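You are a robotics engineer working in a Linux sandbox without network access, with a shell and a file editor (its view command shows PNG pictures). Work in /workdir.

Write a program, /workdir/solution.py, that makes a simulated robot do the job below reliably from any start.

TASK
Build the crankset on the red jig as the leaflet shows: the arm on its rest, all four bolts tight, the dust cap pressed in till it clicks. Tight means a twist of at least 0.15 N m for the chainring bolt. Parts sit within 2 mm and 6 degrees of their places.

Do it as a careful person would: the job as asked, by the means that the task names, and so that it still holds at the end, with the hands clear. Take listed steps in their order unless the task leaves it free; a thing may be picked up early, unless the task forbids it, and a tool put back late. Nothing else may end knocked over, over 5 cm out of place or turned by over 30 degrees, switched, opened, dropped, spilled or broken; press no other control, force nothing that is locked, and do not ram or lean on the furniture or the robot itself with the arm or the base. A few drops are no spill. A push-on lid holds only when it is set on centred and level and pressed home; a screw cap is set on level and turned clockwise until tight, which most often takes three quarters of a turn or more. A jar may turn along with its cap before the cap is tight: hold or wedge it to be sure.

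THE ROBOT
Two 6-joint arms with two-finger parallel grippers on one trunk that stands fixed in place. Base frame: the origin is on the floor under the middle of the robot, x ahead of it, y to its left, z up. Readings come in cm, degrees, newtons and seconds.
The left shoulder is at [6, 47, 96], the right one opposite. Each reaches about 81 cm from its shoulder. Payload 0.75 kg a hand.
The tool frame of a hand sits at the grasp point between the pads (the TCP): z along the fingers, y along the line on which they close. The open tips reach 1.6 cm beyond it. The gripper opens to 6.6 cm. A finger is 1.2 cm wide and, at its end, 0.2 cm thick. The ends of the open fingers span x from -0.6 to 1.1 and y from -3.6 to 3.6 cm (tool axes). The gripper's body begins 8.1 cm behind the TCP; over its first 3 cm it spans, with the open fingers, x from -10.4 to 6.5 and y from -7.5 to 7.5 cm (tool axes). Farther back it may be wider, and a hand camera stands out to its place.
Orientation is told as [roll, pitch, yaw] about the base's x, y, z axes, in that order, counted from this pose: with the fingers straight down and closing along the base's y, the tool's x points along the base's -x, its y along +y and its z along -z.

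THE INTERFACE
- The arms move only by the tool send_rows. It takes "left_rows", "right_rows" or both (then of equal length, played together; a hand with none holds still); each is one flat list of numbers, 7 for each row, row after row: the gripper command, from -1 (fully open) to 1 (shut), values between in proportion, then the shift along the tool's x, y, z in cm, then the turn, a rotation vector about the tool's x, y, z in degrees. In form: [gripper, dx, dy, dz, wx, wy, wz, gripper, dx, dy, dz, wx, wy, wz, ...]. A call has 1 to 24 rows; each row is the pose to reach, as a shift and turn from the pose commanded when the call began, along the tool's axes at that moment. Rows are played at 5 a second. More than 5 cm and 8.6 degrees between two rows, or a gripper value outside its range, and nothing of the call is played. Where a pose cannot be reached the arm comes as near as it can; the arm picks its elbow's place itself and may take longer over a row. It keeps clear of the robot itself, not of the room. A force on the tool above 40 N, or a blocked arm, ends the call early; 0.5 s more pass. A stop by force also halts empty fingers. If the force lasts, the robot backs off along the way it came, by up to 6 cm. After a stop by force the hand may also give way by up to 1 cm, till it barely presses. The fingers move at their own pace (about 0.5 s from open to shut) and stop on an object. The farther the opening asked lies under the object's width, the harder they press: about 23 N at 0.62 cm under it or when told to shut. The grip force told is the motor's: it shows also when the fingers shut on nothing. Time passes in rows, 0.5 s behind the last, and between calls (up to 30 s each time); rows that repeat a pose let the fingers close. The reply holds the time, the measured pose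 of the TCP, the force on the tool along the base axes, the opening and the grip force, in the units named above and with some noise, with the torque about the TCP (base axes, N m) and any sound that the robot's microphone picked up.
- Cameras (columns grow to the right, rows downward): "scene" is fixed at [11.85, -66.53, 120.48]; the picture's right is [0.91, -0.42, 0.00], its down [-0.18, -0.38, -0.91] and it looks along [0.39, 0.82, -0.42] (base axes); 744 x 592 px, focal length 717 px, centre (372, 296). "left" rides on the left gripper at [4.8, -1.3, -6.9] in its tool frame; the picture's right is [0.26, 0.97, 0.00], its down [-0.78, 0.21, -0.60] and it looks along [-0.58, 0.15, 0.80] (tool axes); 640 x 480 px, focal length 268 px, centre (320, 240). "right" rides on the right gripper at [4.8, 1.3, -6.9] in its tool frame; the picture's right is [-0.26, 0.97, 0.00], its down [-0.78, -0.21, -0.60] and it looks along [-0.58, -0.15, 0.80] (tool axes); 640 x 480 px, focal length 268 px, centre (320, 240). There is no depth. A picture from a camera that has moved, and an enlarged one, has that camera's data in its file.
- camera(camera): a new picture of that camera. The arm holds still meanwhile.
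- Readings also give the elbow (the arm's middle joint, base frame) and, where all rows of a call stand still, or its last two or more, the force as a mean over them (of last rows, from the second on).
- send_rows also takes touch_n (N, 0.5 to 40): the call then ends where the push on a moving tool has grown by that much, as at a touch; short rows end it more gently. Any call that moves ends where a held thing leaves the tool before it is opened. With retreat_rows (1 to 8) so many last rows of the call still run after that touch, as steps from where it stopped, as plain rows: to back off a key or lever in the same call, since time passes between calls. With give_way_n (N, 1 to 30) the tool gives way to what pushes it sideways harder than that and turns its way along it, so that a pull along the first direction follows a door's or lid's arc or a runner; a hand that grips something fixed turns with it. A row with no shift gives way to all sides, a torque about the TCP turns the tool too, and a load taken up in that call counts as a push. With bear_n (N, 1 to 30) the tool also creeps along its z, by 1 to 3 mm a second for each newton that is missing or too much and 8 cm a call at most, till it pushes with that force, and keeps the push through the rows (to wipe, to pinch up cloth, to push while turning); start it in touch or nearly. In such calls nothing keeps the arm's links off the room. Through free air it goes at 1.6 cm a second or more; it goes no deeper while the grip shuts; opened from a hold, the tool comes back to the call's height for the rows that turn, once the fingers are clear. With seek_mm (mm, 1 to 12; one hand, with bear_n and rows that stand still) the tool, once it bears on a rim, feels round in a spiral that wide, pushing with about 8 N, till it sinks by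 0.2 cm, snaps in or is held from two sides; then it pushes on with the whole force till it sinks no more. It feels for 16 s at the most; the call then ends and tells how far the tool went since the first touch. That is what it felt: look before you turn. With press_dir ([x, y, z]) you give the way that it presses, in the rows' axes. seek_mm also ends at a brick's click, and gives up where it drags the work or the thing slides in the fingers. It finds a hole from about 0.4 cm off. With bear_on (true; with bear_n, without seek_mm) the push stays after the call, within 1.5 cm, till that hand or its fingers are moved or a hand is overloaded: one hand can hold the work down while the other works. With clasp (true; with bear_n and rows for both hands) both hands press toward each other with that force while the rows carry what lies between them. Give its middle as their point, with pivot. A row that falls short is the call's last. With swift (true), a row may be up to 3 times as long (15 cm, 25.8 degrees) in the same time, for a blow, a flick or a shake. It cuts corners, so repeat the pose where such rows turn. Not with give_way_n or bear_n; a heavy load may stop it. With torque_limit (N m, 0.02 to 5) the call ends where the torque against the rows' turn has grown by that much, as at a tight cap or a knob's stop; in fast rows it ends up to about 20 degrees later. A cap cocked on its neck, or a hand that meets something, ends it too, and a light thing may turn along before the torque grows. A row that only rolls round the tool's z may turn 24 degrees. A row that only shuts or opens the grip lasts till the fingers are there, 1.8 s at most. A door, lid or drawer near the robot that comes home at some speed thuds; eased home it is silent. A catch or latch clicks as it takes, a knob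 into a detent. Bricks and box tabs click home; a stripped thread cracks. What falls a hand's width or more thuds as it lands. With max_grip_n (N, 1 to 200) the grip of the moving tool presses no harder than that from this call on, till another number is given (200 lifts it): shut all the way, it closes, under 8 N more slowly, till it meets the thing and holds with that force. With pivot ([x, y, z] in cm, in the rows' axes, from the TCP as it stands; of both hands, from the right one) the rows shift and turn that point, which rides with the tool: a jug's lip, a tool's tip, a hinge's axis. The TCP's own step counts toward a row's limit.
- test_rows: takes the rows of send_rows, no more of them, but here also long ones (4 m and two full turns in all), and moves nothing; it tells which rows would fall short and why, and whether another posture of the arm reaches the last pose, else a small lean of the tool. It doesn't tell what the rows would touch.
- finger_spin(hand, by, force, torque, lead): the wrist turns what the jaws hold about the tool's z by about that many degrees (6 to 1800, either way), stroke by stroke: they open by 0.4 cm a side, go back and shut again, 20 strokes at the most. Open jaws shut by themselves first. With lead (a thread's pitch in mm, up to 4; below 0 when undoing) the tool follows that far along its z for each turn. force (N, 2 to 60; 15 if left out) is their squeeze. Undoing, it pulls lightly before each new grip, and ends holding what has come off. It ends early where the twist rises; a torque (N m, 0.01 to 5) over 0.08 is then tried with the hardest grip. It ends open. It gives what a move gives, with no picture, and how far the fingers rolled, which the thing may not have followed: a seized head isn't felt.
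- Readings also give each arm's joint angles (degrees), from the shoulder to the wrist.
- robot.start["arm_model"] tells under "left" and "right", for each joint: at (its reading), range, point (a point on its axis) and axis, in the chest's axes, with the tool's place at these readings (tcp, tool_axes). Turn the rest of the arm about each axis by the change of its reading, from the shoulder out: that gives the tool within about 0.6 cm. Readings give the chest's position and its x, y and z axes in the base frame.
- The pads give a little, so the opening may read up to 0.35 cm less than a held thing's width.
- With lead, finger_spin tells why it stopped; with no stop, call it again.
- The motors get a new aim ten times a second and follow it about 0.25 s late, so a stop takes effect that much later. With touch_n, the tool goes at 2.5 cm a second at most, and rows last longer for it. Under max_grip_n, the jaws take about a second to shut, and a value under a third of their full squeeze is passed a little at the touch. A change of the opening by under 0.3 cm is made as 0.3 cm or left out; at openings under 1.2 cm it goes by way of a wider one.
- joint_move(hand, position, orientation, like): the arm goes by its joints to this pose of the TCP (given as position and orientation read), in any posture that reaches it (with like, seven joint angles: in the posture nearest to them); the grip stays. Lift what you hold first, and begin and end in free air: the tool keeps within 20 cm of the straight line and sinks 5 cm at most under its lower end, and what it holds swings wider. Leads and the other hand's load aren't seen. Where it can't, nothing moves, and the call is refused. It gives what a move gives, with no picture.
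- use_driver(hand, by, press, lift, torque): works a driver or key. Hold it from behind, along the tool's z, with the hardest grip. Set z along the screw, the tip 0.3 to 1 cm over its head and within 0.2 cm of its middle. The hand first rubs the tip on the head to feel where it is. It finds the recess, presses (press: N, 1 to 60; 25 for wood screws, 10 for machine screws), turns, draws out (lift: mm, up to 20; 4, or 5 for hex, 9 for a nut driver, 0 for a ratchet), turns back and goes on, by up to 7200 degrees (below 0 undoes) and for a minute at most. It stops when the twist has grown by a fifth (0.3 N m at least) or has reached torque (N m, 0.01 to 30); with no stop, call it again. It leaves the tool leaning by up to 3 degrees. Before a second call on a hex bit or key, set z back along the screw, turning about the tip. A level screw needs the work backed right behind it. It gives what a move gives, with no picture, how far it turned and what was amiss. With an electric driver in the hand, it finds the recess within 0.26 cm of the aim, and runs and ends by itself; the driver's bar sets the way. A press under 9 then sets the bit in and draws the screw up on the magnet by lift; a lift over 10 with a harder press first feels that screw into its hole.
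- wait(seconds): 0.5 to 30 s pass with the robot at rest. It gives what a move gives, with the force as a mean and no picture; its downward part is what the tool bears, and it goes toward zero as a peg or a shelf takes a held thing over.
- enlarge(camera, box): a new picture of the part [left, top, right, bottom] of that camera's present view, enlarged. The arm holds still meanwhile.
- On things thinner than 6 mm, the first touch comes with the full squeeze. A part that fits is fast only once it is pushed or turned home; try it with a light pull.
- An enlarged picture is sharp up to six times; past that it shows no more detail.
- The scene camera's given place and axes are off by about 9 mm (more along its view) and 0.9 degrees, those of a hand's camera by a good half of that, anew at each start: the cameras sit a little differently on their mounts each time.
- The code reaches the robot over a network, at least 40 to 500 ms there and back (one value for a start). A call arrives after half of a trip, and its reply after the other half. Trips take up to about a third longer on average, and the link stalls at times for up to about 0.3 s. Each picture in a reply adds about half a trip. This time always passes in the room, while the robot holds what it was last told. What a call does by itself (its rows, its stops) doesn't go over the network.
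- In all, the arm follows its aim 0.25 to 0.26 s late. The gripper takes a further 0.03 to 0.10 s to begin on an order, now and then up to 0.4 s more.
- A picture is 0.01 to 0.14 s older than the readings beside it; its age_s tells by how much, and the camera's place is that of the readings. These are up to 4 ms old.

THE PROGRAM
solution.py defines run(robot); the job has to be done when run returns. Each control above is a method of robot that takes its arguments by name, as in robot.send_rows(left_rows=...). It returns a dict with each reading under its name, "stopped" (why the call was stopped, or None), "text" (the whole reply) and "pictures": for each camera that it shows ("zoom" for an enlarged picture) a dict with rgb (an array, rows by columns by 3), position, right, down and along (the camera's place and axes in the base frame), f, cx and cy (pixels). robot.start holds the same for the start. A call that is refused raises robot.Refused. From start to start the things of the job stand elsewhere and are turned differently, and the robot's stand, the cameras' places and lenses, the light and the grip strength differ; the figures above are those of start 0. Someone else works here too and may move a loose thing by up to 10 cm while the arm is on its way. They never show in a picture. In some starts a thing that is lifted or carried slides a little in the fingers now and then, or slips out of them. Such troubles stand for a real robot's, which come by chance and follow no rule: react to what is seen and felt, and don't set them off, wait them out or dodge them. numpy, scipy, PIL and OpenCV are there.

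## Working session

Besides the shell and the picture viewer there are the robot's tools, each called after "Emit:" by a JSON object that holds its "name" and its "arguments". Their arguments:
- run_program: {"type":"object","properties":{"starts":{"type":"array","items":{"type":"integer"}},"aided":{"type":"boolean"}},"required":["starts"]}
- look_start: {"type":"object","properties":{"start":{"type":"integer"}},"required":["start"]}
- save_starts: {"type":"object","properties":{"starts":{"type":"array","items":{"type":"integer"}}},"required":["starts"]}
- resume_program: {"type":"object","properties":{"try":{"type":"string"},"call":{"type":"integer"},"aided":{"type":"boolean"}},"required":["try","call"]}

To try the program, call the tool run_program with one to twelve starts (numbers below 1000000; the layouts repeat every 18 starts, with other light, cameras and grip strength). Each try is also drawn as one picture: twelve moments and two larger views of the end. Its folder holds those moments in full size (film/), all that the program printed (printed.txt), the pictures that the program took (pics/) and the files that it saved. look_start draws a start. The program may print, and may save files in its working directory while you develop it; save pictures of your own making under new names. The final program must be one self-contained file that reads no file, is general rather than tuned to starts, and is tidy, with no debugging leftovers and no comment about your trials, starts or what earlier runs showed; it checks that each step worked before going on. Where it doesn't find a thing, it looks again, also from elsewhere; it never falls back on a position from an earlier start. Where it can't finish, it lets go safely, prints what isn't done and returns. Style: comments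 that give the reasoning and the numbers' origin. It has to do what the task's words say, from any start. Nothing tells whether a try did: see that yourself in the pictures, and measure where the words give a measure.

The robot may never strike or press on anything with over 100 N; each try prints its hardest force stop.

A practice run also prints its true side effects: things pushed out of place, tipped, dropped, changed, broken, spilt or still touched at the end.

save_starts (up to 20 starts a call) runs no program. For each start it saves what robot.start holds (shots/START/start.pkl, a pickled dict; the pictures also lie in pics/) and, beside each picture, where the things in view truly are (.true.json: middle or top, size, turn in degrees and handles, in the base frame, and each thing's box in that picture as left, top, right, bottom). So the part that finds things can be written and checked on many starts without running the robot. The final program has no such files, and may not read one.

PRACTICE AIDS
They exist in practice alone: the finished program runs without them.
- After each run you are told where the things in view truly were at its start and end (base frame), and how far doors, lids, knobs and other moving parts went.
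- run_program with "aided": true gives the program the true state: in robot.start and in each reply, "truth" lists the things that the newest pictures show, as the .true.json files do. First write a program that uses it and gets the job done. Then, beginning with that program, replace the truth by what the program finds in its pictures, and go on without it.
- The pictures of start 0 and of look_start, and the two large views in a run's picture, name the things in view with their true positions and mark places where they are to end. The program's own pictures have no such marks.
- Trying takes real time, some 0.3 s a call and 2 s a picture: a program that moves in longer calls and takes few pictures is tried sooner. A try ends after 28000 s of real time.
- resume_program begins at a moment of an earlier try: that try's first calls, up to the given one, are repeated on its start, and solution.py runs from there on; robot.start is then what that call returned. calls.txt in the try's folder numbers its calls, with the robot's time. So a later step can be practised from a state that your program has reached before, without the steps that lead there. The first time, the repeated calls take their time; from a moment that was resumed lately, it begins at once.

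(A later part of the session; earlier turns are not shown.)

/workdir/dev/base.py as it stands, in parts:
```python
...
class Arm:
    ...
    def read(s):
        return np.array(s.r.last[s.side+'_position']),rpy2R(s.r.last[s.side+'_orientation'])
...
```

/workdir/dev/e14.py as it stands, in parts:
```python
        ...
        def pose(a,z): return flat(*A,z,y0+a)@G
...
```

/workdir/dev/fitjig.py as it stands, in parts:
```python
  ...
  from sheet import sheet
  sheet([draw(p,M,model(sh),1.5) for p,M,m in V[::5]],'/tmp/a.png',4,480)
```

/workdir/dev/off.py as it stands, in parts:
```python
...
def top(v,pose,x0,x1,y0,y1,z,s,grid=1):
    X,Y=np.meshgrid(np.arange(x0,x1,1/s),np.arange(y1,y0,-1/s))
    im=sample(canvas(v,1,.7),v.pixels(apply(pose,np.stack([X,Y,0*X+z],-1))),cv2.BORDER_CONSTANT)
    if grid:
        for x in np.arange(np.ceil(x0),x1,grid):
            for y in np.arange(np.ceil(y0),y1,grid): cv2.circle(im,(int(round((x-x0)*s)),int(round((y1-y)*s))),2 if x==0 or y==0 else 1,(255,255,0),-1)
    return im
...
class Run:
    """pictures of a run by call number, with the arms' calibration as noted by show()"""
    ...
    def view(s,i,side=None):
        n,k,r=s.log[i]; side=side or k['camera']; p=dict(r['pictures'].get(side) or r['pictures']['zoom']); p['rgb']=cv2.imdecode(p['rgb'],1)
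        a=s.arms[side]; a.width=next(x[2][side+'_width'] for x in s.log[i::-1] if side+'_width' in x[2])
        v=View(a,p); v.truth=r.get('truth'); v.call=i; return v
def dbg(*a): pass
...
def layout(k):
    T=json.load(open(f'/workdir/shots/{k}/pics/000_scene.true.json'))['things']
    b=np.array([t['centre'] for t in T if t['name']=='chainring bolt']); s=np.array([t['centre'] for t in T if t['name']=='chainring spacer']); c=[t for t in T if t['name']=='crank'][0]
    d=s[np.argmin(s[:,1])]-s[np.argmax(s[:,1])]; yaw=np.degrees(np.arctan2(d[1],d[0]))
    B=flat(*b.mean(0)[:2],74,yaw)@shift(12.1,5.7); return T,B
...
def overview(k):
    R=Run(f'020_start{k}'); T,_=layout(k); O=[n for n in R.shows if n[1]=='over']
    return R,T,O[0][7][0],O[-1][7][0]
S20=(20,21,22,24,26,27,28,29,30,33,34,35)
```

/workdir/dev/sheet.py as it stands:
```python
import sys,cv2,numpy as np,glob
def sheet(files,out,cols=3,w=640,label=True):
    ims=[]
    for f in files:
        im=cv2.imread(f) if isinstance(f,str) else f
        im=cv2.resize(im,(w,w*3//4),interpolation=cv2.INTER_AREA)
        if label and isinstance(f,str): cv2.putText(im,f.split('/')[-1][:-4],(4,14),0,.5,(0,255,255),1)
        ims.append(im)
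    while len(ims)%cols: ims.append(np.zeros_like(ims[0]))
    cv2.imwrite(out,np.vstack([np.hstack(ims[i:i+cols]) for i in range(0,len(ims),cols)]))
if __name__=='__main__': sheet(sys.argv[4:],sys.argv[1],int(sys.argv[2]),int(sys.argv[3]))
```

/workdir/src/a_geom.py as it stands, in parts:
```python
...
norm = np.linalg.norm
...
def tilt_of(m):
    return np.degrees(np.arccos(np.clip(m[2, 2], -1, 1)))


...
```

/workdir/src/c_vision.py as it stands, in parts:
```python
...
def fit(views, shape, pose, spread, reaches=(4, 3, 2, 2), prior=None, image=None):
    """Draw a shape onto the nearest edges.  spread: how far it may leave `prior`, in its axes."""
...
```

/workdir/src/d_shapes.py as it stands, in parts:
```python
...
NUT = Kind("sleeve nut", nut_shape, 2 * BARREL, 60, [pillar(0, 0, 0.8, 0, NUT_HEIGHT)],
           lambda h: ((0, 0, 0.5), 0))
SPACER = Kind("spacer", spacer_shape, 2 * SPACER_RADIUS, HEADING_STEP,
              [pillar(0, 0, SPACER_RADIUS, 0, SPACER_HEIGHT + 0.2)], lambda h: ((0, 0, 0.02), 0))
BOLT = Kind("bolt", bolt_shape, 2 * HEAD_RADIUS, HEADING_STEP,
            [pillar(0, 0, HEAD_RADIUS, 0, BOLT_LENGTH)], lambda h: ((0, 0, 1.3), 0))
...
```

```bash
cd /workdir && cat dev/off.py dev/log.py dev/sub.py dev/mk.sh; cat dev/e10.py; cat dev/e15.py; cat /tmp/a.py
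```

```text
"""offline harness: loads the modules of src/ and logged pictures"""
import pickle,glob,sys,time,os
for _f in sorted(glob.glob('/workdir/src/[a-y]_*.py')): exec(compile(open(_f).read(),_f,'exec'))
np.set_printoptions(precision=2,suppress=True,linewidth=170)
sys.path.insert(0,'/workdir/dev')
from sheet import sheet
OArm=Model
def loadrun(d):
    arms={s:OArm(s) for s in('left','right')}; V=[]
    for i,(n,k,r) in enumerate(pickle.load(open(d+'/log.pkl','rb'))):
        if 'left_position' in r:
            for s in arms: arms[s].width=r[s+'_width']
        for c,p in r['pictures'].items():
            c2=k.get('camera',c)
            if c2=='scene': continue
            v=View(arms[c2],p); v.zoom=c=='zoom'; v.truth=r.get('truth'); v.call=i; V.append(v)
    return arms,V
def canvas(v,k=1,gamma=1.):
    im=np.ascontiguousarray(v.rgb[...,::-1])
    if gamma!=1: im=(255*(im/255.)**gamma).astype('u1')
    return cv2.resize(im,None,fx=k,fy=k,interpolation=cv2.INTER_CUBIC) if k!=1 else im.copy()
def dots(im,u,k=1,col=(0,255,255),r=12):
    for a in u:
        if np.abs(a).max()<3000: cv2.circle(im,(int(((a[0]+.5)*k-.5)*16),int(((a[1]+.5)*k-.5)*16)),r,col,-1,cv2.LINE_AA,4)
    return im
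def draw(v,shape,pose,k=1,im=None,col=(0,255,255),gamma=1.,txt=None):
    if im is None: im=canvas(v,k,gamma)
    e=v.edges_of(shape,pose); dots(im,v.pixels(apply(pose,e[:,:3])),k,col,16)
    if txt: cv2.putText(im,txt,(5,25),0,.8,(255,255,0),2)
    return im
def top(v,pose,x0,x1,y0,y1,z,s,grid=1):
    X,Y=np.meshgrid(np.arange(x0,x1,1/s),np.arange(y1,y0,-1/s))
    im=sample(canvas(v,1,.7),v.pixels(apply(pose,np.stack([X,Y,0*X+z],-1))),cv2.BORDER_CONSTANT)
    if grid:
        for x in np.arange(np.ceil(x0),x1,grid):
            for y in np.arange(np.ceil(y0),y1,grid): cv2.circle(im,(int(round((x-x0)*s)),int(round((y1-y)*s))),2 if x==0 or y==0 else 1,(255,255,0),-1)
    return im
def fitdims(items,make,dims,keys,rounds=(5,4,3,2,2,2,2),verbose=True):
    """items: [views, pose, spread]; joint GN over poses and dims (make(dims)->shape with fixed point count apart from hiding)"""
    for reach in rounds:
        H=np.eye(len(keys))/.3**2; G=np.zeros(len(keys)); K=[]
        for it in items:
            views,pose,spread=it[:3]
            if len(it)<4: it.append(pose)
            rows=[]
            for v in views:
                eye=apply(inv(pose),v.camera[:3,3]); E=make(dims,eye,False); vis=make(dims,eye,True)
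                ok=np.isin(E.view([('',float)]*6)[:,0],vis.view([('',float)]*6)[:,0])&v.shows(apply(pose,E[:,:3]))
                m=inv(v.camera)@pose; u,n=v.trace(m,E); q,o=v.nearest_edges(u,n,reach); ok&=o
                f=lambda m,E:((v.project(apply(m,E[ok,:3]))-q[ok])*n[ok]).sum(1)
                r=f(m,E); w=1/np.sqrt(max(.5,reach/4)**2+r**2)*min(1,(60/max(1,len(r)))**.5)
                Jp=[(f(m@from_steps(np.eye(6)[i]*1e-3),E)-r)/1e-3 for i in range(6)]; Js=[]
                for k in keys:
                    E2=make({**dims,k:dims[k]+1e-4},eye,False); Js.append((f(m,E2)-r)/1e-4 if len(E2)==len(E) else 0*r)
                rows.append(np.c_[np.array(Jp).T,np.array(Js).T,r]*w[:,None])
            rows.append(np.c_[np.diag(1/np.array(spread)),np.zeros((6,len(keys))),to_steps(inv(it[3])@pose)/spread])
            B=np.vstack(rows); k=np.linalg.lstsq(B[:,:6],B[:,6:],rcond=None)[0]; Z=B[:,6:]-B[:,:6]@k
            H+=Z[:,:-1].T@Z[:,:-1]; G+=Z[:,:-1].T@Z[:,-1]; K.append(k)
        d=-np.linalg.solve(H,G)
        for k,x in zip(keys,d): dims[k]+=x
        for it,k in zip(items,K): it[1]=it[1]@from_steps(-k@np.r_[d,1])
    if verbose: print({k:'%.3f(%.3f)'%(dims[k],s) for k,s in zip(keys,np.sqrt(np.diag(inv(H))))})
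    return dims
def survey(k):
    arms,V=loadrun(f'/workdir/runs/004_start{k}'); C=pickle.load(open('/workdir/dev/cal4.pkl','rb')); P={}
    for s,a in arms.items(): o,a.mount,a.gains,P[s]=C[k,s]; a.set_offsets(o)
    return arms,V,P['left'],P['right']
def truth(v,name): return [t for t in v.truth if t['name']==name]
COL=dict(k=(0,0,0),r=(0,0,255),g=(0,160,0),b=(255,0,0),m=(255,0,255),c=(200,200,0),y=(0,180,220))
def plot(series,xl,yl,w=260,h=240,step=None,title='',line=False):
    im=np.full((h,w,3),255,'u1'); f=lambda x,y:(int((x-xl[0])/(xl[1]-xl[0])*w),int((yl[1]-y)/(yl[1]-yl[0])*h))
    step=step or (yl[1]-yl[0])/8
    for y in np.arange(np.ceil(yl[0]/step)*step,yl[1],step):
        cv2.line(im,f(xl[0],y),f(xl[1],y),(120,)*3 if abs(y)<1e-9 else (220,)*3); cv2.putText(im,'%g'%round(y,3),f(xl[0],y),0,.33,(0,0,0))
    cv2.line(im,f(0,yl[0]),f(0,yl[1]),(120,)*3); cv2.rectangle(im,(0,0),(w-1,h-1),(0,0,0)); cv2.putText(im,title,(40,12),0,.4,(0,0,0))
    for X,Y,c in series:
        P=[f(x,np.clip(y,*yl)) for x,y in zip(X,Y)]
        for p in P: cv2.circle(im,p,2,COL[c],-1)
        if line: cv2.polylines(im,[np.array(P)],False,COL[c])
    return im
def loadlog(d):
    f=open(d+'/log.pk','rb'); out=[]
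    while True:
        try: out.append(pickle.load(f))
        except Exception: return out
class Run:
    """pictures of a run by call number, with the arms' calibration as noted by show()"""
    def __init__(s,d):
        d=d if d.startswith('/') else '/workdir/runs/'+d
        s.log=loadlog(d); s.notes=pickle.load(open(d+'/notes.pkl','rb')); s.shows=[n for n in s.notes if n[0]=='show']; s.arms={k:Model(k) for k in('left','right')}
        for n in s.shows: a=s.arms[n[3]]; a.set_offsets(n[4]); a.mount,a.gains=n[5],n[6]; a.base=n[8] if len(n)>8 else a.base
        s.pics=[i for i,(n,k,r) in enumerate(s.log) if r['pictures']]
    def view(s,i,side=None):
        n,k,r=s.log[i]; side=side or k['camera']; p=dict(r['pictures'].get(side) or r['pictures']['zoom']); p['rgb']=cv2.imdecode(p['rgb'],1)
        a=s.arms[side]; a.width=next(x[2][side+'_width'] for x in s.log[i::-1] if side+'_width' in x[2])
        v=View(a,p); v.truth=r.get('truth'); v.call=i; return v
def dbg(*a): pass
def show(*a): pass
import json
def layout(k):
    T=json.load(open(f'/workdir/shots/{k}/pics/000_scene.true.json'))['things']
    b=np.array([t['centre'] for t in T if t['name']=='chainring bolt']); s=np.array([t['centre'] for t in T if t['name']=='chainring spacer']); c=[t for t in T if t['name']=='crank'][0]
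    d=s[np.argmin(s[:,1])]-s[np.argmax(s[:,1])]; yaw=np.degrees(np.arctan2(d[1],d[0]))
    B=flat(*b.mean(0)[:2],74,yaw)@shift(12.1,5.7); return T,B
JIGS={0:(58.2,27),1:(52.8,21.5),2:(57.7,27.8),3:(53.6,22.5),4:(53,12),5:(47.1,27.6),6:(49.6,6),7:(47.3,15.5),8:(63,11.4),9:(49.6,11.7),10:(53.3,6.5),11:(48.6,16.8),12:(48.2,5),13:(49.4,17.2),14:(58.8,20.8),15:(59.2,21.8),16:(49.1,13.2),17:(57.5,21.3)}
def overview(k):
    R=Run(f'020_start{k}'); T,_=layout(k); O=[n for n in R.shows if n[1]=='over']
    return R,T,O[0][7][0],O[-1][7][0]
S20=(20,21,22,24,26,27,28,29,30,33,34,35)
import pickle, time
np.set_printoptions(precision=2,suppress=True,linewidth=170)
def light(r):
    r=dict(r); r['pictures']={c:{**p,'rgb':cv2.imencode('.jpg',np.ascontiguousarray(p['rgb']),[cv2.IMWRITE_JPEG_QUALITY,97,cv2.IMWRITE_JPEG_SAMPLING_FACTOR,0x111111])[1]} for c,p in r.get('pictures',{}).items()}; return r
class Log:
    def __init__(s,robot):
        s.r=robot; s.f=open('log.pk','wb'); pickle.dump(('start',{},light(robot.start)),s.f); s.start=robot.start; s.Refused=robot.Refused; s.last=robot.start; s.notes=[]; s.truth=robot.start.get('truth'); s.n=0
        global ROBOT; ROBOT=s
    def __getattr__(s,n):
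        f=getattr(s.r,n)
        def g(**k):
            r=f(**k); pickle.dump((n,k,light(r)),s.f); s.f.flush(); s.n+=1
            if 'left_position' in r: s.last=r
            if r.get('truth'): s.truth=r['truth']
            return r
        return g
    def things(s,name): return [t for t in s.truth or () if t['name']==name]
    def nearest(s,name,p): return min(s.things(name),key=lambda t:norm(np.array(t['centre'])-p),default=None)
    def save(s):
        pickle.dump(s.notes,open('notes.pkl','wb'))
_D=open('dbg.txt','w')
def dbg(*a): print('[%d %.0f]'%(ROBOT.n,ROBOT.last['time']),*[round(float(x),3) if isinstance(x,(float,np.floating)) else x for x in a],file=_D,flush=True)
def canvas(v,gamma=.7):
    return (255*(np.ascontiguousarray(v.rgb[...,::-1])/255.)**gamma).astype('u1')
def show(name,v,*items):
    im=canvas(v)
    for (shape,pose),col in zip(items,((0,255,255),(255,255,0),(255,0,255),(0,255,0),(0,0,255))*3):
        e=v.edges_of(shape,pose)
        for a in v.pixels(apply(pose,e[:,:3])): cv2.circle(im,(int(a[0]*16),int(a[1]*16)),18,col,-1,cv2.LINE_AA,4)
    cv2.imwrite('v%04d_%s.jpg'%(ROBOT.n,name),im)
    ROBOT.notes.append(('show',name,ROBOT.n,v.arm.side,v.arm.offsets,v.arm.mount,v.arm.gains,[p for s,p in items],v.arm.base))
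def sub(p,*pairs):
    p='/workdir/'+p; s=open(p).read()
    for a,b in zip(pairs[::2],pairs[1::2]):
        assert a in s,a
        s=s.replace(a,b)
    open(p,'w').write(s)
def between(p,a,b,new):
    p='/workdir/'+p; s=open(p).read(); i=s.index(a); j=s.index(b,i) if b else len(s); open(p,'w').write(s[:i]+new+s[j:])
#!/bin/bash
cd /workdir; cat src/[a-y]_*.py dev/log.py "$@" > solution.py; python3 -m py_compile solution.py
def tr(name,p): 
    t=ROBOT.nearest(name,p); return t and (t['centre'],t.get('tilt'),t.get('yaw'),t.get('foot_top_z'))
TN={'sleeve nut':'sleeve nut','spacer':'chainring spacer','bolt':'chainring bolt','dust cap':'dust cap','small chainring':'small chainring','large chainring':'large chainring','crank':'crank'}
def ckpt(H,step):
    for a in (H.left,H.right): a.robot=None; a.reply=None
    rb=H.robot; H.robot=None; K={}
    for p in H.parts: K[p]=p.kind; p.kind=p.kind.name
    d=dict(H.__dict__); d['left']=H.left.__dict__; d['right']=H.right.__dict__; d['parts']=[p.__dict__ for p in H.parts]; d['step']=step
    pickle.dump(d,open('ck%02d_%d.pkl'%(step,rb.n),'wb'))
    for p in H.parts: p.kind=K[p]
    H.robot=rb
    for a in (H.left,H.right): a.robot=rb; a.reply=rb.last
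def restore(H,d):
    d=dict(d); KK={k.name:k for k in(NUT,SPACER,BOLT,CAP,SMALL_RING,LARGE_RING,CRANK)}
    for s in('left','right'):
        a=getattr(H,s); a.__dict__.update(d.pop(s)); a.robot=H.robot; a.reply=H.robot.start
    P=[]
    for p in d.pop('parts'): q=Part(KK[p['kind']],p['pose']); q.__dict__.update({**p,'kind':q.kind}); P.append(q)
    d.pop('robot'); H.__dict__.update(d); H.parts=P; return d['step']
def setup(H):
    robot=H.robot; R,L=H.right,H.left; TT={n:robot.things(n) for n in('sleeve nut','dust cap','small chainring','large chainring')}
    R.anchor(); H.park(R)
    H.J=J=learn_arm(L,redness,jig_shape,PLATE,PLATE_TOP,JIG_BLOCKS,JIG_SIGHTS); H.furniture=np.vstack([TABLE_BLOCK,placed(J,JIG_BLOCKS)]); H.park(L)
    H.B=B=learn_arm(R,woodness,board_shape,BOARD,BOARD_TOP,BOARD_BLOCKS,BOARD_SIGHTS)
    H.furniture=np.vstack([H.furniture,placed(B,BOARD_BLOCKS)])
    lv=lambda t:flat(*t['centre'][:2],74+1.7*(t['centre'][2]>75.6))
    ring=lambda k,t:Part(k,flat(*t['centre'][:2],76.9,t['yaw']))
    H.parts=[Part(NUT,lv(t)) for t in TT['sleeve nut']]+[ring(SMALL_RING,TT['small chainring'][0])]+[Part(SPACER,B@p) for p in SPACER_PEGS]+[ring(LARGE_RING,TT['large chainring'][0]),Part(CRANK,B@CRANK_STAND)]+[Part(BOLT,B@p) for p in BOLT_CUPS]+[Part(CAP,lv(TT['dust cap'][0]))]
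def fetch(H,part,goal):
    L,R=H.left,H.right
    c=H.plan(L,part,part.pose,goal)[0]; dbg(' direct cost',c)
    if c>(6 if part.kind.size<3 else 99):
        spots=[H.J@shift(x,y) for x in range(2,20,2) for y in(-11,-13,-15)]
        spots=[s for s in spots if clearance(H.room(part),np.array([[0,0,3.05,3.0]]),s)>0 and clearance(H.room(part)[1:],np.array([[0,0,1,3.0]]),s)>0]
        s=min(spots,key=lambda s:max(norm(s[:2,3]-a.base[:2]) for a in(L,R))); dbg(' relay',s[:3,3])
        H.set_down(R,H.pick(R,part,s))
    return H.pick(L,part,goal)
def step(H,i):
    L,J=H.left,H.J; part=H.parts[i]; k=part.kind; dbg('==',i,k.name); name=TN[k.name]
    order=np.argsort([-norm(apply(J,h)-L.base) for h in HOLES])
    if k is NUT:
        h=order[i]; post=J@shift(*HOLES[h]+POST_TOP*UP); goal=post@flat(0,0,-FLANGE,30); a=(FLANGE,post_shape,post)
    elif k is SPACER:
        h=order[i-5]; goal=J@shift(*HOLES[h]+SPACER_SEAT*UP); a=(NUT_TOP-SPACER_SEAT,lambda e:barrel_shape(e,.6),J@shift(*HOLES[h]+NUT_SEAT*UP))
    elif k is SMALL_RING: goal=J@shift(z=POST_TOP); a=(NUT_TOP-POST_TOP,stack_shape(POST_TOP),J)
    elif k is LARGE_RING: goal=J@shift(z=LARGE_RING_SEAT); a=(NUT_TOP-LARGE_RING_SEAT,stack_shape(LARGE_RING_SEAT),J)
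    elif k is CRANK: goal=J@shift(z=CRANK_SEAT); a=(NUT_TOP-CRANK_SEAT,stack_shape(CRANK_SEAT),J,(-2.2,0,0))
    goal=fetch(H,part,goal); dbg(' held',tr(name,part.pose[:3,3]))
    T=H.insert(L,goal,*a); e=a[0]
    if e>.35: m=T.play([T.level(d,1) for d in np.linspace(.5,e+.1,3)]); dbg(' seat',m,e)
    L.relax(); H.let_go(L); part.pose=goal; H.sight(L,part,.3); dbg(' END',goal[:3,3],tr(name,goal[:3,3]))
def run(robot):
    robot=Log(robot)
    try:
        H=Handler(robot)
        if RESUME: first=restore(H,pickle.load(open(RESUME,'rb')))
        else: setup(H); first=0
        for i in range(first,11):
            ckpt(H,i); step(H,i)
        ckpt(H,11)
    except Mishap as e: dbg('MISHAP',e)
    finally: robot.save()
RESUME=None
def run(robot):
    robot=Log(robot)
    try:
        H=Handler(robot); R,L=H.right,H.left
        R.anchor(); H.park(R)
        H.J=J=learn_arm(L,redness,jig_shape,PLATE,PLATE_TOP,JIG_BLOCKS,JIG_SIGHTS); H.furniture=np.vstack([TABLE_BLOCK,placed(J,JIG_BLOCKS)])
        def see(a,F,pts):
            for x,y,d in pts:
                p=a.viewpoint(H.room(),apply(F,(x,y,0)),d)
                if p is None: dbg('no view',x,y); continue
                a.travel(H.room(),p); v=a.look(); show('over',v,(jig_shape if a is L else board_shape,F))
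        see(L,J,[(17,-14,15),(3,-14,15),(-20,-6,18),(-36,-6,18)]); H.park(L)
        H.B=B=learn_arm(R,woodness,board_shape,BOARD,BOARD_TOP,BOARD_BLOCKS,BOARD_SIGHTS)
        H.furniture=np.vstack([H.furniture,placed(B,BOARD_BLOCKS)])
        see(R,B,[(-10,-12,16),(10,-12,16),(10,8,18),(-10,8,16)])
    except Mishap as e: dbg('MISHAP',e)
    finally: robot.save()
exec(open('/workdir/dev/off.py').read())
def corners(block):
    x,y,yaw,hx,hy,r,b,t=block
    rim=polar(r,np.arange(22.5,360,45))+np.array([(1,1),(1,1),(-1,1),(-1,1),(-1,-1),(-1,-1),(1,-1),(1,-1)])@np.diag([hx,hy,0])[:2]
    return np.vstack([apply(flat(x,y,z,yaw),rim) for z in(b,t)])
def specks(view,blocks,level):
    hidden=finger_cover(view)
    for b in blocks:
        p=corners(b)
        if apply(inv(view.camera),p)[:,2].min()>1: cv2.fillConvexPoly(hidden,cv2.convexHull(view.pixels(p).clip(-9999,9999).astype(np.int32)),1)
    hidden=cv2.dilate(hidden,np.ones((5,5),np.uint8))
    c=view.camera[:3,3]; line=np.arange(-36,36,.15); g=np.stack(np.meshgrid(line,line),-1)+c[:2]
    P=np.dstack([g,np.full(g.shape[:2],level+.6)]); u=view.pixels(P)
    ok=sample(1-hidden.astype(np.float32),u,cv2.BORDER_CONSTANT)>.99
    ok&=(apply(inv(view.camera),P.reshape(-1,3))[:,2]>3).reshape(ok.shape)&(norm(g-c[:2],axis=-1)<1.5*(c[2]-level))
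    im=sample(view.image,u); im=im/cv2.GaussianBlur(im.mean(2)+.05,(0,0),10)[...,None]
    gx,gy=(cv2.Sobel(im,-1,*k,scale=1/8)*cv2.erode(ok.astype('u1'),None)[...,None] for k in((1,0),(0,1)))
    xx,xy,yy=(cv2.GaussianBlur(a.sum(2),(0,0),3.5) for a in(gx*gx,gx*gy,gy*gy))
    e=np.sqrt(np.maximum((xx+yy)/2-np.hypot((xx-yy)/2,xy),0))
    w,y=tints(view); bg=((w<-.01)&(y>.005))|(woodness(view)>0)
    near=cv2.GaussianBlur(sample(bg.astype('f4'),u)*ok,(0,0),8)/(cv2.GaussianBlur(ok.astype('f4'),(0,0),8)+1e-3)
    pk=(e==cv2.dilate(e,np.ones((13,13),'u1')))&ok&(near>.3)&(e>.008)
    return sorted(zip(e[pk],g[pk].tolist()),reverse=True),ok,g
for k in S20:
    R,T,J,B=overview(k); blocks=np.vstack([placed(J,JIG_BLOCKS),placed(B,BOARD_BLOCKS[1:]),placed(B@CRANK_STAND,CRANK.blocks)])
    tg=[t for t in T if t['name'] in('sleeve nut','dust cap')]; print(k,[tuple(apply(inv(B),t['centre'])[:2].round().astype(int).tolist()) for t in tg])
    for c in (13,15,23,25,27,29,31,33):
        v=R.view(c); S,ok,g=specks(v,blocks,74.5)
        S=[(e,p) for e,p in S if (lambda q:-45<q[0]<25 and -20<q[1]<15.5)(apply(inv(B),[*p,74]))]
        o=''
        for e,p in S[:9]:
            d=[norm(np.array(t['centre'][:2])-p) for t in tg]; i=np.argmin(d)
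            o+=(' %s%d:%2.0f'%(tg[i]['name'][0].upper(),i,e*1000) if d[i]<1.8 else ' (%2.0f)'%(e*1000))
        print('   ',c,o)
```

```bash
cd /workdir && cat dev/e14.py; ls runs | tail -30; ls runs/020_start20; cat shots/20/pics/*scene*.true.json | head -c 2500
```

```text
def run(robot):
    robot=Log(robot)
    try:
        H=Handler(robot); R,L=H.right,H.left; nuts=robot.things('sleeve nut'); bolts=robot.things('chainring bolt')
        R.anchor(); H.park(R)
        H.J=J=learn_arm(L,redness,jig_shape,PLATE,PLATE_TOP,JIG_BLOCKS,JIG_SIGHTS); H.furniture=np.vstack([TABLE_BLOCK,placed(J,JIG_BLOCKS)])
        d=lambda t:norm(np.array(t['centre'])-L.base); nuts.sort(key=d); bolts.sort(key=d)
        H.parts=[Part(NUT,flat(*t['centre'][:2],74+1.7*(t['centre'][2]>75.6))) for t in nuts[:1]]+[Part(BOLT,flat(*t['centre'][:2],76)) for t in bolts]
        h=np.argmin([norm(apply(J,h)-L.base) for h in HOLES]); post=J@shift(*HOLES[h]+POST_TOP*UP); place=J@shift(*HOLES[h]+NUT_SEAT*UP)
        goal=H.pick(L,H.parts[0],post@flat(0,0,-FLANGE,30)); H.insert(L,goal,FLANGE,post_shape,post); L.relax(); H.let_go(L); H.parts[0].pose=goal
        part=H.parts[1]; goal=H.pick(L,part,raised(place,NUT_HEIGHT-.3)); T=H.insert(L,goal,.3,barrel_shape,place)
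        A=apply(T.target@L.held,(0,0,0))[:2]+polar(.04,L.q[0])[:2]; z=goal[2,3]; L.relax(); H.let_go(L); part.pose=goal
        G=grasp_at(np.array([0,0,1.3]),0,0); y0=L.bearing(A); W=70
        def pose(a,z): return flat(*A,z,y0+a)@G
        def now(): return round(wrap(yaw_of(L.tool@inv(G))-y0),1)
        def rd(): r=L.reply; return 'at',now(),'F',r['left_contact_force'],'T',r['left_ft_torque'],'w',L.width,r['left_grip_force'],(L.miss(pose(0,z),inv(G)[:3,3])*10).round(1)[:3],(r['stopped'] or '')[:60]
        def T_():
            v=L.zoom(ball(np.r_[A,z+1.3],1.3)); f=find(v,head_shape,flat(*A,z),(.08,.08,.1,1,1,.01))
            return tr('chainring bolt',np.r_[A,z]),tr('sleeve nut',np.r_[A,z])[1:],f.share,f.pose[:3,3]-np.r_[A,z]
        def strokes(count,**k):
            seq=[]; a=now()
            for i in range(count):
                seq+=[(2.3,x) for x in np.linspace(a,W,int(abs(a-W)/24)+2)[1:]]+[(2.3,W),(0,W)]+[(0,x) for x in np.linspace(W,-W,int(W/12)+2)[1:]]+[(0,-W),(2.3,-W)]; a=-W
            aims,_=L.commands([pose(x,z) for o,x in seq])
            try: L.send(aims,[o for o,x in seq],swift=True,**k)
            except Mishap: dbg('   stop',*rd()); L.grip(2.3); L.anchor()
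        L.go(raised(pose(W,z),2.5),pose(W,z),pace=1.5,opening=2.3); dbg(*rd(),T_())
        for i in range(22):
            strokes(1,max_grip_n=14); t=T_(); dbg('stroke',i,*rd(),t); z=max(z-.125*2*W/360,78.6)
            if t[0][1]>20: raise Mishap('fell')
            if i and t[0][0][2]<79.75 and abs(wrap(t[0][2]-last))<15: break
            last=t[0][2]
        z=78.6
        for g in (18,24,200):
            L.go(pose(40,z),free=False); L.grip(0,max_grip_n=g); L.grip(0); out=[]
            cmd=backward(L.shoulder,L.aim); 
            for a in np.arange(37,-45,-4):
                aims,_=L.commands([pose(a,z)]); L.send(aims); r=L.reply
                out.append((now(),np.dot(r['left_ft_torque'],L.tool[:3,2])*100,(backward(L.shoulder,L.aim)-L.q)[5]*10,L.width*100))
            dbg('grip',g,r['left_grip_force']); dbg('\n',np.array(out).T.round().astype(int)); L.grip(2.3); dbg('   ',T_())
        L.go(pose(40,z),free=False); out=[]
        for a in np.arange(37,0,-4):
            aims,_=L.commands([pose(a,z)]); L.send(aims); r=L.reply
            out.append((now(),np.dot(r['left_ft_torque'],L.tool[:3,2])*100,(backward(L.shoulder,L.aim)-L.q)[5]*10,L.width*100))
        dbg('free\n',np.array(out).T.round().astype(int))
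        for lim in (.15,.2,.25,.3): strokes(1,torque_limit=lim); dbg('limit',lim,*rd(),T_())
        L.go(pose(0,z),free=False)
        for tq in (.15,.4):
            r=robot.finger_spin(hand='left',by=120,torque=tq,lead=1.25); L.take(r); dbg('spin',tq,[l for l in r['text'].split('\n') if not l.startswith(('left_','right_','chest'))],T_())
        L.opening=2.3; L.anchor(); L.go(raised(L.tool,4))
    except Mishap as e: dbg('MISHAP',e)
    finally: robot.save()
010_start10
010_start7
011_start12
011_start6
012_start12
012_start5
013_start1
013_start13
013_start5
014_start1
015_start1
016_start1
016_start14
017_start14
018_start14
019_start0
019_start1
019_start14
020_start20
020_start21
020_start22
020_start24
020_start26
020_start27
020_start28
020_start29
020_start30
020_start33
020_start34
020_start35
calls.txt
dbg.txt
film
film.png
log.pk
notes.pkl
pics
printed.txt
solution.py
v0013_over.jpg
v0015_over.jpg
v0017_over.jpg
v0019_over.jpg
v0031_over.jpg
v0033_over.jpg
v0035_over.jpg
v0037_over.jpg
{"time_s": 0.0, "things": [{"name": "small chainring", "centre": [52.4, 44.4, 77.0], "size": [13.4, 13.4, 0.3], "yaw": -85.0, "tilt": 0, "foot_top_z": [76.9, 77.2], "box": [198, 221, 270, 266]}, {"name": "large chainring", "centre": [50.8, 62.7, 77.0], "size": [16.6, 16.6, 0.3], "yaw": -85.0, "tilt": 0, "foot_top_z": [76.9, 77.2], "box": [117, 189, 203, 242]}, {"name": "crank", "centre": [57.5, -7.3, 77.8], "size": [23.0, 9.4, 2.7], "yaw": -92.0, "tilt": 0, "foot_top_z": [76.5, 79.2], "box": [420, 302, 561, 367]}, {"name": "sleeve nut", "centre": [55.0, -29.5, 74.6], "size": [1.4, 1.6, 1.7], "yaw": -21.0, "tilt": 99, "foot_top_z": [73.4, 75.8], "box": [610, 410, 624, 423]}, {"name": "chainring spacer", "centre": [49.2, -8.7, 76.9], "size": [1.6, 1.5, 0.4], "yaw": -92.0, "tilt":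 0, "foot_top_z": [76.7, 77.1], "box": [473, 369, 483, 379]}, {"name": "sleeve nut", "centre": [42.1, -29.3, 74.8], "size": [1.4, 1.6, 1.7], "yaw": -89.0, "tilt": 0, "foot_top_z": [74.0, 75.7], "box": [580, 476, 593, 490]}, {"name": "chainring spacer", "centre": [49.1, -12.7, 76.9], "size": [1.6, 1.5, 0.4], "yaw": -92.0, "tilt": 0, "foot_top_z": [76.7, 77.1], "box": [496, 381, 507, 391]}, {"name": "sleeve nut", "centre": [39.4, 11.9, 74.8], "size": [1.4, 1.6, 1.7], "yaw": -114.0, "tilt": 0, "foot_top_z": [74.0, 75.7], "box": [329, 361, 338, 374]}, {"name": "chainring spacer", "centre": [49.0, -16.7, 76.9], "size": [1.6, 1.5, 0.4], "yaw": -92.0, "tilt": 0, "foot_top_z": [76.7, 77.1], "box": [520, 393, 531, 403]}, {"name": "sleeve nut", "centre": [38.6, -9.4, 74.8], "size": [1.4, 1.6, 1.7], "yaw": 44.0, "tilt": 0, "foot_top_z": [74.0, 75.7], "box": [442, 427, 453, 440]}, {"name": "chainring spacer", "centre": [48.9, -20.7, 76.9], "size": [1.6, 1.5, 0.4], "yaw": -92.0, "tilt": 0, "foot_top_z": [76.7, 77.1], "box": [544, 406, 556, 416]}, {"name": "dust cap", "centre": [44.1, 11.3, 74.6], "size": [2.8, 2.8, 1.3], "yaw": -58.0, "tilt": 0, "foot_top_z": [74.0, 75.3], "box": [345, 342, 362, 358]}, {"name": "chainring bolt", "centre": [45.4, 3.4, 76.9], "size": [1.3, 1.3, 1.9], "yaw": -92.0, "tilt": 0, "foot_top_z": [76.0, 77.9], "box": [394, 350, 403, 359]}, {"name": "chainring bolt", "centre": [45.3, -0.6, 76.9], "size": [1.3, 1.3, 1.9], "yaw": -92.0, "tilt": 0, "foot_top_z": [76.0, 77.9], "box": [416, 361, 424, 371]}, {"name": "chainring bolt", "centre": [49.6, 3.2, 76.9], "size": [1.3, 1.3, 1.9], "yaw": -92.0, "tilt": 0, "foot_top_z": [76.0, 77.9], "box": [409, 333, 417, 343]}, {"name": "
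```

View /workdir/start0/pics/000_scene.png

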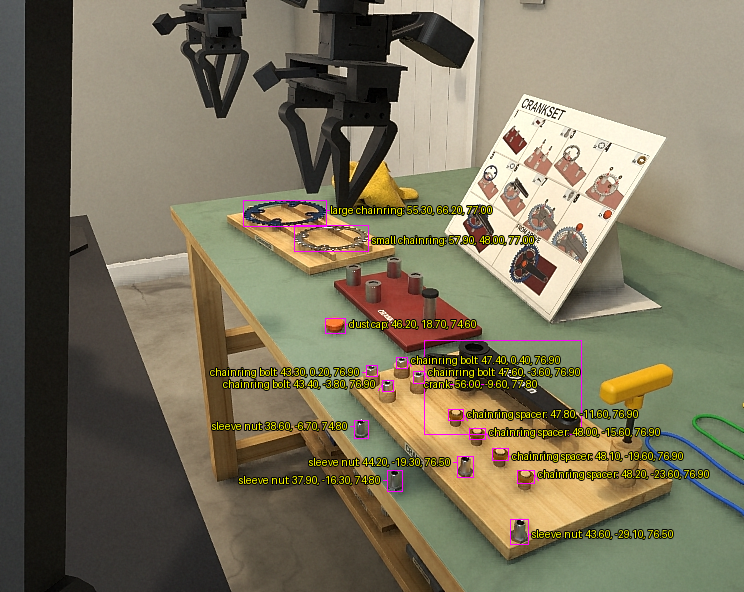

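```bash
cd /workdir && cat > /tmp/b.py <<'E'
exec(open('/workdir/dev/off.py').read())
for d in ('013_start1','013_start13','013_start5','014_start1'):
    R=Run(d); print(d)
    txt=open(f'/workdir/runs/{d}/dbg.txt').read().split('\n')
    for n in R.shows:
        if n[1]!='sight': continue
        l=[t for t in txt if t.startswith('[%d '%n[2]) and 'sight' in t]
        if not l: continue
        k=NUT if 'nut' in l[0] else SPACER if 'spacer' in l[0] else BOLT if 'bolt' in l[0] else None
        if k is None: continue
        v=R.view(n[2]); p=n[7][0]
        f=fit([v],k.shape,p,(.3,.3,.3,.1,.1,.01 if k.round else 5),(3,2,2,2))
        print('  ',n[2],n[3][0],k.name[:6],'reach %.0f'%norm(p[:2,3]-v.arm.base[:2]),'lean %.0f'%(180-tilt_of(v.tool)),'z %.2f -> %.2f'%(p[2,3],f.pose[2,3]),'%.2f'%f.share)
E
python3 /tmp/b.py; grep -h "down\|gripped" runs/014_start1/dbg.txt | head -30
```

```text
013_start1
   24 l sleeve reach 52 lean 15 z 74.04 -> 74.05 0.90
   37 l sleeve reach 59 lean 15 z 78.01 -> 78.03 0.73
   39 l sleeve reach 45 lean 5 z 74.05 -> 74.05 0.88
   55 l sleeve reach 56 lean 5 z 78.00 -> 78.02 0.74
   57 l sleeve reach 69 lean 35 z 74.05 -> 74.05 0.87
   86 l sleeve reach 53 lean 35 z 78.01 -> 78.01 0.67
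   89 r sleeve reach 37 lean 14 z 75.86 -> 75.86 0.94
   105 l sleeve reach 54 lean 0 z 74.03 -> 74.04 0.94
   130 l sleeve reach 49 lean 1 z 78.00 -> 78.06 0.81
013_start13
   24 l sleeve reach 59 lean 10 z 73.91 -> 73.90 0.93
   36 l sleeve reach 58 lean 9 z 77.97 -> 77.98 0.80
   38 l sleeve reach 65 lean 25 z 73.90 -> 73.89 0.90
   51 l sleeve reach 54 lean 25 z 77.97 -> 77.97 0.77
   54 r sleeve reach 40 lean 5 z 74.12 -> 74.15 0.88
013_start5
   24 l sleeve reach 70 lean 35 z 74.00 -> 73.93 0.09
014_start1
   3 r spacer reach 48 lean 15 z 76.94 -> 76.96 0.93
   18 l spacer reach 54 lean 15 z 74.09 -> 74.09 0.92
   29 l spacer reach 59 lean 15 z 78.65 -> 78.67 0.80
   32 r spacer reach 46 lean 15 z 76.89 -> 76.92 0.90
   45 l spacer reach 54 lean 5 z 74.07 -> 74.07 0.91
   56 l spacer reach 56 lean 4 z 78.63 -> 78.67 0.85
   59 r spacer reach 44 lean 15 z 76.89 -> 76.91 0.96
   74 l spacer reach 54 lean 5 z 74.07 -> 74.07 0.94
   85 l spacer reach 53 lean 1 z 78.63 -> 78.65 0.86
   88 r spacer reach 42 lean 10 z 76.90 -> 76.92 0.97
   103 l spacer reach 54 lean 5 z 74.09 -> 74.10 0.89
   114 l spacer reach 49 lean 4 z 78.61 -> 78.63 0.83
[7 234]   gripped [-0.03 -0.03  0.03  0.15] width 1.47 33.3
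[12 242]   down [-0.09 -0.25 -0.43 -0.07] [-7.5, -12.0, 12.5]
[20 256]   gripped [-0.05 -0.08 -0.05  0.04] width 1.47 33.0
[34 277]   gripped [0.12 0.1  0.02 0.23] width 1.45 33.0
[39 285]   down [-0.27 -0.29 -0.43  0.61] [-6.9, -11.4, 13.6]
[47 300]   gripped [ 0.13 -0.01  0.07  0.09] width 1.45 33.3
[63 324]   gripped [-0.05  0.06  0.02  0.45] width 1.45 32.5
[68 332]   down [-0.31 -0.36 -0.42  0.28] [-8.1, -14.8, 15.3]
[76 347]   gripped [ 0.09 -0.13  0.06  0.04] width 1.45 33.3
[92 372]   gripped [-0.18  0.03 -0.05  0.09] width 1.43 32.6
[97 380]   down [-0.17 -0.22 -0.35  0.07] [-3.4, -6.6, 8.9]
[105 395]   gripped [ 0.06 -0.06 -0.01  0.01] width 1.43 33.0
[120 415]   gripped [-0.03 -0.09 -0.01  0.02] width 1.4 33.4
[137 440]   gripped [0.05 0.01 0.02 0.07] width 3.22 32.6
[142 448]   down [-0.23 -0.13 -0.55  0.37] [-8.4, -12.2, 19.1]
[154 469]   gripped [ 0.06 -0.04  0.14  0.07] width 3.22 32.7
```

```bash
cd /workdir && cat > /tmp/b.py <<'E'
exec(open('/workdir/dev/off.py').read())
ims=[]
for k in S20:
    R,T,J,B=overview(k); v=R.view(15)
    im=top(v,J,-30,30,-18,32,0,5,grid=10); cv2.putText(im,str(k%18),(5,20),0,.7,(0,255,255),2); ims.append(im)
cv2.imwrite('/tmp/a.png',np.vstack([np.hstack(ims[i:i+4]) for i in (0,4,8)]))
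print(set(t['name'] for k in range(18) for t in layout(k)[0]))
E
rm -f /tmp/a.png; python3 /tmp/b.py
```

```text
{'crank', 'chainring bolt', 'crank board', 'large chainring', 'small chainring', 'sleeve nut', 'chainring spacer', 'dust cap'}
```

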